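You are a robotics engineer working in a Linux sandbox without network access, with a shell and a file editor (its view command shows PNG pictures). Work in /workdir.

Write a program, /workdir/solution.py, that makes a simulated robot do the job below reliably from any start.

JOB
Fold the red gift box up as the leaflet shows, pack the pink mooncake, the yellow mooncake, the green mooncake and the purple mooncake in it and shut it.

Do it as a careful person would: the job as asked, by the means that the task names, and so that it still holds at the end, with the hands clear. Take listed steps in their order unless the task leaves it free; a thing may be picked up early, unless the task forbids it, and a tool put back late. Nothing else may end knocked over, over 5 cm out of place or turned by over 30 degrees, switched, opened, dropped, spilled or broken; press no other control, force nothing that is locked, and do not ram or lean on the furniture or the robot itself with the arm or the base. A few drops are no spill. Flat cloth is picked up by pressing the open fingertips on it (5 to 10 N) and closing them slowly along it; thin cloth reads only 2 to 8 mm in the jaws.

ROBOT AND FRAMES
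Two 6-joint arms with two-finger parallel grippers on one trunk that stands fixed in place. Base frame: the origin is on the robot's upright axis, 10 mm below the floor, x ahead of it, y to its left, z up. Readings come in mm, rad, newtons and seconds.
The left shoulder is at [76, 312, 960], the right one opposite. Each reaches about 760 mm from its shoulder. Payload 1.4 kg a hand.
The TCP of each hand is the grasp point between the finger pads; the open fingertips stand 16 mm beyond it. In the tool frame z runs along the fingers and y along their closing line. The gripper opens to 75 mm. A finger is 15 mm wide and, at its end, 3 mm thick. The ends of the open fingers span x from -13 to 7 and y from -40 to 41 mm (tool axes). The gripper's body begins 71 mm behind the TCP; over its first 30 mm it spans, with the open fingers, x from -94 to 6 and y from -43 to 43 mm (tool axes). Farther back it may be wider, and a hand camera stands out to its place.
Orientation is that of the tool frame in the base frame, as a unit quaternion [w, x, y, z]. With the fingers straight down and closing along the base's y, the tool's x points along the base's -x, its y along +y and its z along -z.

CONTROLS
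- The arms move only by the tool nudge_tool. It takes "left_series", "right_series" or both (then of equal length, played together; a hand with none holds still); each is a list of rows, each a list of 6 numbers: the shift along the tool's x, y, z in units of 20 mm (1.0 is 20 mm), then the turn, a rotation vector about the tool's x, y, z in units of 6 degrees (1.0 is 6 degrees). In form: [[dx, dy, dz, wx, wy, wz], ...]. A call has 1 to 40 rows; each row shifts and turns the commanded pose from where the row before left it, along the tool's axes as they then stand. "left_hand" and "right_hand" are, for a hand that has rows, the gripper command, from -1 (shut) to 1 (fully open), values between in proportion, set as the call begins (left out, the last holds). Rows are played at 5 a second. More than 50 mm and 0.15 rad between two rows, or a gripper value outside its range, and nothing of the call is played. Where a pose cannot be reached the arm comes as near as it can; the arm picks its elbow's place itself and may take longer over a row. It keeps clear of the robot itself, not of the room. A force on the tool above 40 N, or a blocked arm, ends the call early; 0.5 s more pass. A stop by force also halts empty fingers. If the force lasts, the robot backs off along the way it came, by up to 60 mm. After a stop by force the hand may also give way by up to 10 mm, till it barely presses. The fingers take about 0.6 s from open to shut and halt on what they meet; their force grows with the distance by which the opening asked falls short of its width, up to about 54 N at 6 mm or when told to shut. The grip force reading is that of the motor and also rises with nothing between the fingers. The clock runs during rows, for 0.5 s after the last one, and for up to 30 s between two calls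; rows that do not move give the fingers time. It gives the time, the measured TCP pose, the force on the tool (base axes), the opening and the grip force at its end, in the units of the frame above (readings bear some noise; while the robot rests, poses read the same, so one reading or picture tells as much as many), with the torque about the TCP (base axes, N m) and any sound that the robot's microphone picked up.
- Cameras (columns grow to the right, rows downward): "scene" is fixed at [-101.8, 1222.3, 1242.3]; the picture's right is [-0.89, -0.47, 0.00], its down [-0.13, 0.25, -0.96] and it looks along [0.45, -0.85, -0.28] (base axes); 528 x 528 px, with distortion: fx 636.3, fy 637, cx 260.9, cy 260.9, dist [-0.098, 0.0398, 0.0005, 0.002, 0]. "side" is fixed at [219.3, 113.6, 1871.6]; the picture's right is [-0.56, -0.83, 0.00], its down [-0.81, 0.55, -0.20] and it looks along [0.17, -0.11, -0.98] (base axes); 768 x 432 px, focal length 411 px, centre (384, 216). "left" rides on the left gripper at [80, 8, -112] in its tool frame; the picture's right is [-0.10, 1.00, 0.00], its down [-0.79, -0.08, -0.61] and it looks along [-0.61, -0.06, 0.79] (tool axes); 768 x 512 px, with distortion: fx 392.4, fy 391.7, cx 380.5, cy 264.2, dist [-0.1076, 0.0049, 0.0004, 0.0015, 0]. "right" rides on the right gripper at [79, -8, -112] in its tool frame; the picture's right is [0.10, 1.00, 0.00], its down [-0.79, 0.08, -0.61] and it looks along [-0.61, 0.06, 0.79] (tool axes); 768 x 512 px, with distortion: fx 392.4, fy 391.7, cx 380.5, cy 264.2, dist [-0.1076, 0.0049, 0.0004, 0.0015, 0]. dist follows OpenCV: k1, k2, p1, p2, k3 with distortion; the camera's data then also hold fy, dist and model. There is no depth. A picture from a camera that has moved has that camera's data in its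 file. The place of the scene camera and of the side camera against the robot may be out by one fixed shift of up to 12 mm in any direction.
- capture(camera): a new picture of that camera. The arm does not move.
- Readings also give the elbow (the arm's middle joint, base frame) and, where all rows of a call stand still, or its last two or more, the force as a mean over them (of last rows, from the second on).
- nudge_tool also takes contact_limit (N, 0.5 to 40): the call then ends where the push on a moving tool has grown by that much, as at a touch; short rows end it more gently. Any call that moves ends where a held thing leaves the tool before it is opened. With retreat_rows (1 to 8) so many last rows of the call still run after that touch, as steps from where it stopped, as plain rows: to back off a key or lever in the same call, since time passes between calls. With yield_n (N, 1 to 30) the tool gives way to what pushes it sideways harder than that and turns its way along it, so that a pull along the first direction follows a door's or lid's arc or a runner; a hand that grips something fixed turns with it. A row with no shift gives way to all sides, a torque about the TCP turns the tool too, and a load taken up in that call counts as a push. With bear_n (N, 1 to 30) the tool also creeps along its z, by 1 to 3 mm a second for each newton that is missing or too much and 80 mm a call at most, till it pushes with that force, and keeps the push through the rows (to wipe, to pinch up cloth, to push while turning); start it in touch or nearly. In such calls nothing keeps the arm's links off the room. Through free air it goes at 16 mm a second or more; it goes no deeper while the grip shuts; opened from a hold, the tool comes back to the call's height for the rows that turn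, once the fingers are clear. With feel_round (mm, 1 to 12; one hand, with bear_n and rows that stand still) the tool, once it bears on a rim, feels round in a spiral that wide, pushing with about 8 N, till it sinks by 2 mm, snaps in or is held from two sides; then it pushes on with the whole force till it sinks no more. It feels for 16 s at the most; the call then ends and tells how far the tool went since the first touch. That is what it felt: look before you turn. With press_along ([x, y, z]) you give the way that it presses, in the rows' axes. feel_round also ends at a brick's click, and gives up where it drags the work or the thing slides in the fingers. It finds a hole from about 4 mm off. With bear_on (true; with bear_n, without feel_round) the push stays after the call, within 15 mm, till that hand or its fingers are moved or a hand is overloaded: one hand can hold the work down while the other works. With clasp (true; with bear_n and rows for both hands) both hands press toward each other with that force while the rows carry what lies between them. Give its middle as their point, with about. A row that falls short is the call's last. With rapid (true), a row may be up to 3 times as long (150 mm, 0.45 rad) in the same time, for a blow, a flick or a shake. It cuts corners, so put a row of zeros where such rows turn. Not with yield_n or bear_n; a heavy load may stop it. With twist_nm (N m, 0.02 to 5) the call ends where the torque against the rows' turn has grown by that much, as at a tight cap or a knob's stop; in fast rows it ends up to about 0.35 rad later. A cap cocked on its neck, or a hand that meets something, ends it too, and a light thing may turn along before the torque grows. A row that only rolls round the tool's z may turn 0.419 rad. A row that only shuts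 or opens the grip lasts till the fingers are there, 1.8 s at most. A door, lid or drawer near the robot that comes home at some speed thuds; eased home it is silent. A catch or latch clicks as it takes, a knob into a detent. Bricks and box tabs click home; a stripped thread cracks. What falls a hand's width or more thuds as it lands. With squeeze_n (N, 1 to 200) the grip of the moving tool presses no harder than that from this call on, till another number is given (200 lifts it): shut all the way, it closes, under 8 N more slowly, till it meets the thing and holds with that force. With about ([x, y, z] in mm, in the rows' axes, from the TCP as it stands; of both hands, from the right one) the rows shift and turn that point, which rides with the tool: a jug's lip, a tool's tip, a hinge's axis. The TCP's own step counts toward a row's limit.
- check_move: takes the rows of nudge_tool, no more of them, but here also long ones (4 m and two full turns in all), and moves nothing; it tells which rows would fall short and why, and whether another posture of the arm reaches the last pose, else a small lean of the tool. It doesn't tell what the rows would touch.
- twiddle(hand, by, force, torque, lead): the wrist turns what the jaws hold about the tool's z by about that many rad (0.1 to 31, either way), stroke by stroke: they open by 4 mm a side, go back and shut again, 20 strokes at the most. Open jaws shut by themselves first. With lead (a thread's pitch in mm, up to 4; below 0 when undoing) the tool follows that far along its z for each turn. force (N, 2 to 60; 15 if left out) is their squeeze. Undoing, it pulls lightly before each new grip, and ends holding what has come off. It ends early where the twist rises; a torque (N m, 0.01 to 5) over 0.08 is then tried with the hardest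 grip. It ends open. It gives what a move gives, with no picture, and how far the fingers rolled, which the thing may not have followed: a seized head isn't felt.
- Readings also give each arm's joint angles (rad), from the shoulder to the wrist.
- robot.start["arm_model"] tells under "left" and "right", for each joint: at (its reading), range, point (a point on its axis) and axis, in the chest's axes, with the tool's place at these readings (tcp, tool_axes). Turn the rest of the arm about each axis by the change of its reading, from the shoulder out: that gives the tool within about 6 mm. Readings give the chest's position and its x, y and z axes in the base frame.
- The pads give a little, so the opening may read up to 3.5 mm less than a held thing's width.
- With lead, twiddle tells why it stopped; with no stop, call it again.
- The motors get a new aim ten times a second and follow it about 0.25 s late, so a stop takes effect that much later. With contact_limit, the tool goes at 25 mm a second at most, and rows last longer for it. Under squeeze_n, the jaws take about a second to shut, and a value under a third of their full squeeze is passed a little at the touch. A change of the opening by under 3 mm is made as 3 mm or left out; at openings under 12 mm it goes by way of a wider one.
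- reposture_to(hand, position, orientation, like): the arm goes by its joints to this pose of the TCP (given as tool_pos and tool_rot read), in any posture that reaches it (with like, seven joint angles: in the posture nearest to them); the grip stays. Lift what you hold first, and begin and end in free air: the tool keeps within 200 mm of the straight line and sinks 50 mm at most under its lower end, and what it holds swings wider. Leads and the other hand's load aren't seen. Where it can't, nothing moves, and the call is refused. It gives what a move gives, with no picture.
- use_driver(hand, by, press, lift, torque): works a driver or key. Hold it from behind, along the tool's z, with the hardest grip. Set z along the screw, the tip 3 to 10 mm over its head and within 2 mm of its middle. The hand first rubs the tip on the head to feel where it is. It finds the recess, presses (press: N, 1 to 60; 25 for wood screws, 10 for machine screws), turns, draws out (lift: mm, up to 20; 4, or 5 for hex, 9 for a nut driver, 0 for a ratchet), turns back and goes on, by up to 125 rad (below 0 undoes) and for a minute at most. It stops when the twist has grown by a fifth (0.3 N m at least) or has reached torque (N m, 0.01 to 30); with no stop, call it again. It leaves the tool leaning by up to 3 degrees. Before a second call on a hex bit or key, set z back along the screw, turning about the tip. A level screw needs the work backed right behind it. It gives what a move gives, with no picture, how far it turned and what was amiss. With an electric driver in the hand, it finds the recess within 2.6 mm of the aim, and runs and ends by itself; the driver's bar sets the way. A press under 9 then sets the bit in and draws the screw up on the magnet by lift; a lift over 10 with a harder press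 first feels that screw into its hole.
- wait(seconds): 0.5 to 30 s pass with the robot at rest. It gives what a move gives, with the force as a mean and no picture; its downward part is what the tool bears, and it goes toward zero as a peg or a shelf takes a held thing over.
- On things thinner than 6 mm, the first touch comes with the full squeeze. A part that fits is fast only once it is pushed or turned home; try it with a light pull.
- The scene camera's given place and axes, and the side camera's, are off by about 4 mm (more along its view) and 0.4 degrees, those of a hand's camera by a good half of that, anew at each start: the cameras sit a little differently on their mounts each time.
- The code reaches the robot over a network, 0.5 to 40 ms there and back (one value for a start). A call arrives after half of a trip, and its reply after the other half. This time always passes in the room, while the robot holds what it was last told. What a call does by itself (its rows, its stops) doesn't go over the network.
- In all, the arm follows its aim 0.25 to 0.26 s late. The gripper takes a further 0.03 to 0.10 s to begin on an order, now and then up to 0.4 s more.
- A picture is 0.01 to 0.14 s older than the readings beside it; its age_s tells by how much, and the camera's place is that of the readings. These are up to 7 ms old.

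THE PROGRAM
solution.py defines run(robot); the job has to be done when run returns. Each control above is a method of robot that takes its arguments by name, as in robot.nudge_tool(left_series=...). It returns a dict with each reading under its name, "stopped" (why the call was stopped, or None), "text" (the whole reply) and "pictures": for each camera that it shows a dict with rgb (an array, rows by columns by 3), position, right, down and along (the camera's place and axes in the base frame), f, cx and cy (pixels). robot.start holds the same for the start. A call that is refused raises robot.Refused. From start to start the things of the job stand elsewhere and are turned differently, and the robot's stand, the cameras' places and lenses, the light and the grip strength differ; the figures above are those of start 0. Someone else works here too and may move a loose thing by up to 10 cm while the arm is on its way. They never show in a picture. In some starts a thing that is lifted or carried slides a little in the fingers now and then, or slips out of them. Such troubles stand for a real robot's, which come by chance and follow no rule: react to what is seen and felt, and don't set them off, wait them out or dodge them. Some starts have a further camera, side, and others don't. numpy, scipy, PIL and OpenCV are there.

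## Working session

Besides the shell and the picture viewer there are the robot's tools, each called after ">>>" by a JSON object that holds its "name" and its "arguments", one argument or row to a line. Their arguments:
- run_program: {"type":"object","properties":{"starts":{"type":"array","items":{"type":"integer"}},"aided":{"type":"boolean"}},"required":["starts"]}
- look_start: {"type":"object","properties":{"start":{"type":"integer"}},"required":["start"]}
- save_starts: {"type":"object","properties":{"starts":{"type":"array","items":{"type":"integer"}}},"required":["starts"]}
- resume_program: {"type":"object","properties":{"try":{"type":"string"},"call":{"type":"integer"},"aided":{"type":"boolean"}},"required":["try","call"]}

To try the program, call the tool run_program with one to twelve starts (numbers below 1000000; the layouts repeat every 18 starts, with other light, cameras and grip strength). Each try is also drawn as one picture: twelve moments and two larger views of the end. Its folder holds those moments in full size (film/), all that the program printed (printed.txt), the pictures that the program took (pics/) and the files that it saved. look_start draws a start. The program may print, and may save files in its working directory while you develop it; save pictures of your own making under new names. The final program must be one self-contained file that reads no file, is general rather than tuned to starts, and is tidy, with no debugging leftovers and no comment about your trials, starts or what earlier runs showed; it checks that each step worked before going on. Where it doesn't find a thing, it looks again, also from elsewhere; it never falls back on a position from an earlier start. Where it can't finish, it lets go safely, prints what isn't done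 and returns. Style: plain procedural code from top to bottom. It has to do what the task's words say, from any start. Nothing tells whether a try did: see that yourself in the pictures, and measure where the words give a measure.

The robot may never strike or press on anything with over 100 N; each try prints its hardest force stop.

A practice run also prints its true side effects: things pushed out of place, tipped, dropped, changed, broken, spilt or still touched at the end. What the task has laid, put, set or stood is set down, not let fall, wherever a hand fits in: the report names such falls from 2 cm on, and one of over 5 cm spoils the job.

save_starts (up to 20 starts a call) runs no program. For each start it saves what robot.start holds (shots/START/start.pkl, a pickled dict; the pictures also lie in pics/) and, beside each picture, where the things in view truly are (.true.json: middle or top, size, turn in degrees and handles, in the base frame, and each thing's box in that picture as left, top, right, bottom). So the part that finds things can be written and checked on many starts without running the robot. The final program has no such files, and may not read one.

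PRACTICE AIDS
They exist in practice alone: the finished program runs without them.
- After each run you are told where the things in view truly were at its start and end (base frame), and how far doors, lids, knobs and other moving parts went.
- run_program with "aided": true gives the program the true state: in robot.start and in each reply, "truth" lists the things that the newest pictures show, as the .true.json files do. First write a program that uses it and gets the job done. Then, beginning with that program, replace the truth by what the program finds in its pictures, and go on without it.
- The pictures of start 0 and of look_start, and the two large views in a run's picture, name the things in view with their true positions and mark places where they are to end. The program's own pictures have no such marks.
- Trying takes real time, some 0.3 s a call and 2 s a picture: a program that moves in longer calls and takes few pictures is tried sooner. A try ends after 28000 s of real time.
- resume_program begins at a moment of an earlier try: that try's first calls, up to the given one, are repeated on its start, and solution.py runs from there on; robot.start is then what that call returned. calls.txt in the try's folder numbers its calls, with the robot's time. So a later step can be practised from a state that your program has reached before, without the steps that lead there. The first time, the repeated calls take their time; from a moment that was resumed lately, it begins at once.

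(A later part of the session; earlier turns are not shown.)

```bash
cd /workdir && ls && wc -l src/*
```

```text
ba.py
dry.py
exp
fitflat.py
fits013.pkl
kfit.py
kin.py
ld.py
lib0.py
lib1.py
m.py
mk.py
o
pics
runs
shots
sim.py
solution.py
src
start0
sur.py
t.py
t2.py
tips.py
util.py
v
  310 src/a_core.py
  176 src/b_see.py
  199 src/c_steps.py
  106 src/z_dev.py
  791 total
```

```bash
cd /workdir && cat src/a_core.py
```

```text
"""Fold the red gift box as its leaflet shows, pack the four mooncakes and shut it.

Lengths are in mm. The box frame has its origin on the table under the middle of the box's
floor, with u to the box's right and v toward its lid.
"""
import cv2
import numpy as np
from scipy.ndimage import map_coordinates
from scipy.optimize import least_squares
from scipy.spatial.transform import Rotation

HANDS = ("left", "right")
SIDE = {"left": -1, "right": 1}
OTHER = {"left": "right", "right": "left"}


class Unfinished(Exception):
    """A step that cannot be completed."""


# ---------------------------------------------------------------- rotations

DOWN = np.diag([-1.0, 1.0, -1.0])


def rot(vector):
    return cv2.Rodrigues(np.asarray(vector, float))[0]


def unrot(matrix):
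    return Rotation.from_matrix(matrix).as_rotvec()


def turn(axis, degrees):
    return rot(np.eye(3)["xyz".index(axis)] * np.radians(degrees))


def cos(degrees):
    return np.cos(np.radians(degrees))


def sin(degrees):
    return np.sin(np.radians(degrees))


def wrap(degrees, period=360):
    return (degrees + period / 2) % period - period / 2


# ---------------------------------------------------------------- the blank

CARD = 2.5


def cut_blank():
    """Each panel's parent, a point on its crease, the way it extends from there, and its outline."""
    def both(half):
        return half + [(-u, v) for u, v in half[::-1]]

    panels = {
        "floor": (None, None, None, both([(88.5, -64), (88.5, 64)])),
        "front wall": ("floor", (0, -64), (0, -1), both([(4, -113), (12.5, -122.7), (86, -122.7), (86, -64)])),
        "back wall": ("floor", (0, 64), (0, 1), both([(86, 64), (86, 122.7)])),
        "lid": ("back wall", (0, 122.7), (0, 1), both([(78, 122.7), (78, 246.3)])),
        "tuck flap": ("lid", (0, 246.3), (0, 1), both([(73, 246.3), (73, 280), (70, 290), (62, 297.5), (52, 300.3)])),
    }
    ear = [(85.2, 68.2), (141.5, 68.2), (145.7, 72.5), (145.7, 104.6), (120.7, 118.4), (85.2, 120.7)]
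    wing = [(77.5, 125), (87, 127.3), (97, 134), (107, 144.6), (117, 159.7), (126.6, 178.4), (126.6, 224.3),
            (77.5, 241.5)]
    for side, s in SIDE.items():
        for name, parent, outline in (
                ("outer wall", "floor", [(88.5, -66.3), (146.5, -66.3), (146.5, 66.3), (88.5, 66.3)]),
                ("wall top", side + " outer wall", [(146.5, -61.8), (153, -61.8), (153, 61.8), (146.5, 61.8)]),
                ("inner wall", side + " wall top", [(153, -61.6), (210.3, -58.7), (210.3, 58.7), (153, 61.6)]),
                ("front ear", "front wall", [(u, -v) for u, v in ear]),
                ("back ear", "back wall", ear),
                ("lid wing", "lid", wing)):
            panels[f"{side} {name}"] = (parent, (s * outline[0][0], 0), (s, 0), [(s * u, v) for u, v in outline])
    return panels


PANELS = cut_blank()
CREASES = list(PANELS)[1:]

# ---------------------------------------------------------------- what the pictures tell
# One vector holds the box's place (x, y, table height, heading in degrees), its creases' angles
# (degrees), each arm's errors (joint zeros, then its mount's shift and tilt, then its camera's
# tilt, in mrad and mm), each fixed camera's errors, and the leeway granted to the newest picture.

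BOX = np.arange(4)
FOLD = {name: 4 + i for i, name in enumerate(CREASES)}
ERRORS = {"left": np.arange(20, 35), "right": np.arange(35, 50), "scene": np.arange(50, 56), "side": np.arange(56, 62)}
LEEWAY = np.arange(62, 68)
ARM_DOUBT = [30, 30, 30, 60, 50, 60, 8, 5, 5, 10, 15, 5, 4, 4, 4]
CAMERA_DOUBT = [8, 8, 8, 7, 7, 7]
ARM_USUAL = [0, 0, 0, 0, 0, 0, 7, 0, 0, 0, -18, 0, 0, 0, 0]
belief = np.r_[np.zeros(20), ARM_USUAL * 2, np.zeros(18)]
covariance = np.diag(np.r_[30, 30, 20, 5, [0.01] * 16, ARM_DOUBT * 2, CAMERA_DOUBT * 2, [1] * 6] ** 2.0)


def doubt(indices, amount):
    """Allow for these figures having changed by about this much."""
    covariance[indices, indices] += np.square(amount)


def angle(crease):
    return belief[FOLD[crease]]


def panel_frames(state):
    """For each panel, the rotation and shift that take its flat outline into the base frame."""
    frames = {"floor": (turn("z", state[3]), state[:3] + [0, 0, CARD / 2])}
    for name in CREASES:
        parent, crease, way, _ = PANELS[name]
        rotation, shift = frames[parent]
        fold = rot(np.array([way[1], -way[0], 0]) * np.radians(state[FOLD[name]]))
        crease = np.array([*crease, 0])
        frames[name] = (rotation @ fold, shift + rotation @ (crease - fold @ crease))
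    return frames


# ---------------------------------------------------------------- the arms
# A pose is the place of the point between the fingers' ends, and the tool's axes.

TIP = 16
JOINT_LOW = np.array([-2.583, -1.535, 0.035, -1.535, 0.035, -2.059])
JOINT_HIGH = np.array([3.019, 2.059, 3.054, 1.535, 3.106, 2.059])
STIFFNESS = np.array([80, 80, 80, 10, 10, 10]) * 1000.0  # N mm per rad
FRICTION = np.array([6, 19, 14, 15, 15, 17]) / 1000      # rad that a joint trails its aim
SAG = np.array([0, -2, -2, 0, 0, 0]) / 1000              # rad
PLAY = np.array([4, 3, 0, 3.5, 4.5, 4]) / 1000           # rad that a link trails its motor
FLEX = np.array([0, 1.8, 0.5, 21, 16, 0]) / 1000         # rad per N m of the arm's own weight
arms = {hand: {} for hand in HANDS}


def forward(hand, joints):
    """The nominal pose at these joint angles, and the torque of the arm's weight on each joint."""
    s = -SIDE[hand]
    points = np.array([[60, 0, 919], [80, 0, 960], [80, 0, 1224], [325, 0, 1284], [364.5, 0, 1210], [325, 0, 1175],
                       [281, 0, 1027.7]]) + [0, 300 * s, 0]
    axes = np.array([[0, 0, -s], [0, 1, 0], [0, 1, 0], [0, 1, 0], [s, 0, 0], [0, 0, s]], float)
    tool = DOWN
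    for i, change in enumerate(joints - np.array([0, 0, 1, 1, 1, 0]) * np.pi / 2):
        step = rot(axes[i] * change)
        points[i + 1:] = points[i] + (points[i + 1:] - points[i]) @ step.T
        axes[i + 1:] = axes[i + 1:] @ step.T
        tool = step @ tool
    centres = np.array([points[0], points[1:3].mean(0), points[2:4].mean(0), points[3], points[4],
                        points[6] + tool @ [-30, 0, -120]])
    borne = np.triu(np.ones((6, 6))) * [0, 11.8, 9.8, 4.4, 3.9, 7.8]
    moment = (borne @ centres - borne.sum(1)[:, None] * points[:6]) / 1000
    return points[6], tool, moment[:, 0] * axes[:, 1] - moment[:, 1] * axes[:, 0]


def inverse(hand, place, tool):
    """The nominal joint angles for a pose, and how far they are from a limit (below 0: out of reach)."""
    s = -SIDE[hand]
    wrist = place + tool @ [-44, 0, -182.3] - [60, 300 * s, 960]
    bearing = np.arctan2(wrist[1], wrist[0])
    local = rot([0, 0, -bearing]) @ tool @ DOWN
    pitch = np.arctan2(local[0, 2], local[2, 2])
    roll = -np.arcsin(np.clip(local[1, 2], -1, 1))
    spin = np.arctan2(local[1, 0], local[1, 1])
    out, up = np.hypot(wrist[0], wrist[1]) - 20 + 74 * np.sin(pitch), wrist[2] + 74 * np.cos(pitch)
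    span, upper, fore = np.hypot(out, up), 264, np.hypot(245, 60)
    bend = np.arccos(np.clip((span ** 2 - upper ** 2 - fore ** 2) / (2 * upper * fore), -1, 1))
    shoulder = np.arctan2(out, up) - np.arctan2(fore * np.sin(bend), upper + fore * np.cos(bend))
    elbow = bend + np.arctan2(60, 245)
    joints = np.array([-s * bearing, shoulder, elbow, np.pi + pitch - shoulder - elbow, np.pi / 2 + s * roll, s * spin])
    return joints, min((joints - JOINT_LOW).min(), (JOINT_HIGH - joints).min(), (512 - span) / 100)


def true_pose(hand, joints, drift, state):
    """Where the hand really is when its joints read so, having last moved the way of drift."""
    error = state[ERRORS[hand]]
    place, tool, _ = forward(hand, joints + error[:6] / 1000 + FLEX * forward(hand, joints)[2] - PLAY * drift)
    mount, tilt = np.array([60, -300 * SIDE[hand], 920]), rot(error[9:12] / 1000)
    return mount + error[6:9] + tilt @ (place - mount), tilt @ tool


def joints_for(hand, place, tool, *_):
    """The joint readings that really bring the hand to a pose, and how far they are from a limit."""
    error = belief[ERRORS[hand]]
    mount, tilt = np.array([60, -300 * SIDE[hand], 920]), rot(error[9:12] / 1000)
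    joints, margin = inverse(hand, mount + tilt.T @ (place - mount - error[6:9]), tilt.T @ tool)
    stretched = margin < min((joints - JOINT_LOW).min(), (JOINT_HIGH - joints).min())
    joints = joints - error[:6] / 1000
    joints -= FLEX * forward(hand, joints)[2]
    return joints, min((joints - JOINT_LOW).min(), (JOINT_HIGH - joints).min(), margin if stretched else np.inf)


def take_readings(reply):
    for hand, arm in arms.items():
        tool = Rotation.from_quat(np.roll(reply[hand + "_tool_rot"], -1)).as_matrix()
        arm["read"] = (np.array(reply[hand + "_tool_pos"]) + TIP * tool[:, 2], tool)
        arm["joints"] = inverse(hand, *arm["read"])[0]
        arm["force"] = np.array(reply[hand + "_contact_force"])
        arm["torque"] = np.array(reply[hand + "_wrist_torque"])
        arm["gap"] = reply[hand + "_finger_gap"]


def where(hand):
    return true_pose(hand, arms[hand]["joints"], arms[hand]["drift"], belief)


def aim_of(hand):
    return true_pose(hand, arms[hand]["aim"], 0, belief)


def start_afresh(hand):
    """Take the pose that the hand has got to as the one it was told."""
    arm = arms[hand]
    arm.update(told=arm["read"], aim=arm["joints"], drift=np.zeros(6), push=np.zeros(3))


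def command_for(hand, place, tool, push, lead):
    """The pose to tell a soft arm so that it gets to this one and pushes with this force.

    lead is 1 to make up for the joints' friction, 0 to let it hold them where they are.
    """
    arm = arms[hand]
    joints = np.clip(joints_for(hand, place, tool)[0], JOINT_LOW, JOINT_HIGH)
    arm["drift"] = np.clip(arm["drift"] + 8 * lead * (joints - arm["aim"]) / FRICTION, -1, 1)
    arm["aim"], arm["push"] = joints, push
    told = joints + SAG + (lead * FRICTION + PLAY) * arm["drift"]
    if push.any():
        here = forward(hand, joints)[0]
        told += [(forward(hand, joints + step)[0] - here) @ push for step in np.eye(6) * 1e-4] / STIFFNESS * 1e4
    return forward(hand, np.clip(told, JOINT_LOW + 0.01, JOINT_HIGH - 0.01))[:2]


def blend(first, second, share):
    return first[0] + (second[0] - first[0]) * share, first[1] @ rot(unrot(first[1].T @ second[1]) * share)


def steps_between(first, second, length, swing):
    return int(max(np.linalg.norm(second[0] - first[0]) / length,
                   np.linalg.norm(unrot(first[1].T @ second[1])) / swing)) + 1


def move(robot, ways, speed=150, rest=0.0, gap=None, lead=1, **options):
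    """Move hands, in step, through their lists of a place, the tool's axes and the push (N) to give there."""
    poses = {hand: [(*aim_of(hand), arms[hand]["push"])] for hand in ways}
    for goals in zip(*ways.values()):
        legs = {hand: (poses[hand][-1], goal) for hand, goal in zip(ways, goals)}
        count = max(max(steps_between(old, new, speed / 5, 0.12), int(np.linalg.norm(new[2] - old[2]) / 10) + 1)
                    for old, new in legs.values())
        for hand, (old, new) in legs.items():
            poses[hand] += [(*blend(old, new, share), old[2] + (new[2] - old[2]) * share)
                            for share in np.linspace(0, 1, count + 1)[1:]]
    for hand in ways:
        if min(joints_for(hand, *pose)[1] for pose in poses[hand][1:]) < -0.25:
            raise Unfinished(f"the {hand} hand cannot reach far enough")
    rows = {hand: [] for hand in ways}
    for goals in list(zip(*poses.values()))[1:]:
        legs = {hand: (arms[hand]["told"], command_for(hand, *goal, lead)) for hand, goal in zip(ways, goals)}
        parts = max(steps_between(*leg, 46, 0.145) for leg in legs.values())
        for hand, leg in legs.items():
            for part in range(parts):
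                (old, old_tool), (new, new_tool) = arms[hand]["told"], blend(*leg, (part + 1) / parts)
                shift = old_tool.T @ (new - TIP * new_tool[:, 2] - old + TIP * old_tool[:, 2])
                rows[hand].append(np.r_[shift / 20, np.degrees(unrot(old_tool.T @ new_tool)) / 6].tolist())
                arms[hand]["told"] = (new, new_tool)
    for hand in ways:
        rows[hand] += [[0.0] * 6] * round(rest * 5)
        if gap is not None:
            options[hand + "_hand"] = gap / 37.5 - 1
    for first in range(0, len(rows[hand]), 40):
        reply = robot.nudge_tool(**{hand + "_series": rows[hand][first:first + 40] for hand in ways}, **options)
        take_readings(reply)
        if reply["stopped"]:
            for hand in ways:
                start_afresh(hand)
            raise Unfinished(reply["stopped"])


def sole(tool):
    """How far the lowest corner of the shut fingers' end lies below its middle."""
    return np.array([0, 0, 5.5 * abs(tool[2, 0]) + 3 * abs(tool[2, 1])])


def box_pose(hand, place, attitude=(0, 0, 0), push=(0, 0, 0), jaw=0):
    """A goal in the box frame, mirrored for the left hand so that u counts toward the hand's own side.

    The attitude is in degrees: from pointing down with the jaws closing along u, the hand spins (its
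    camera outward), leans (its fingers inward) and rakes (its fingers toward the lid). The point
    placed lies jaw mm along the closing line, toward the outer finger.
    """
    (spin, lean, rake), s, heading = attitude, SIDE[hand], turn("z", belief[3])
    tool = heading @ turn("z", 90) @ turn("x", s * lean) @ turn("y", -rake) @ turn("z", s * spin) @ DOWN
    mirrored = heading * [s, 1, 1]
    return belief[:3] + mirrored @ place + s * jaw * tool[:, 1] + sole(tool), tool, mirrored @ push


def in_box(hand):
    """Where the fingers' end is, in the same mirrored box frame."""
    place, tool = where(hand)
    return turn("z", -belief[3]) @ (place - sole(tool) - belief[:3]) * [SIDE[hand], 1, 1]


def go(robot, hands, *goals, **options):
    """Move one hand, or both alike, through goals given as for box_pose."""
    hands = [hands] if hands in HANDS else hands
    move(robot, {hand: [box_pose(hand, *goal) for goal in goals] for hand in hands}, **options)


def shifted(hand, pose, shift=(0, 0, 0), push=(0, 0, 0)):
    """A goal that lies this far from a pose, in the mirrored box frame."""
    mirrored = turn("z", belief[3]) * [SIDE[hand], 1, 1]
    return pose[0] + mirrored @ shift, pose[1], mirrored @ push
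```

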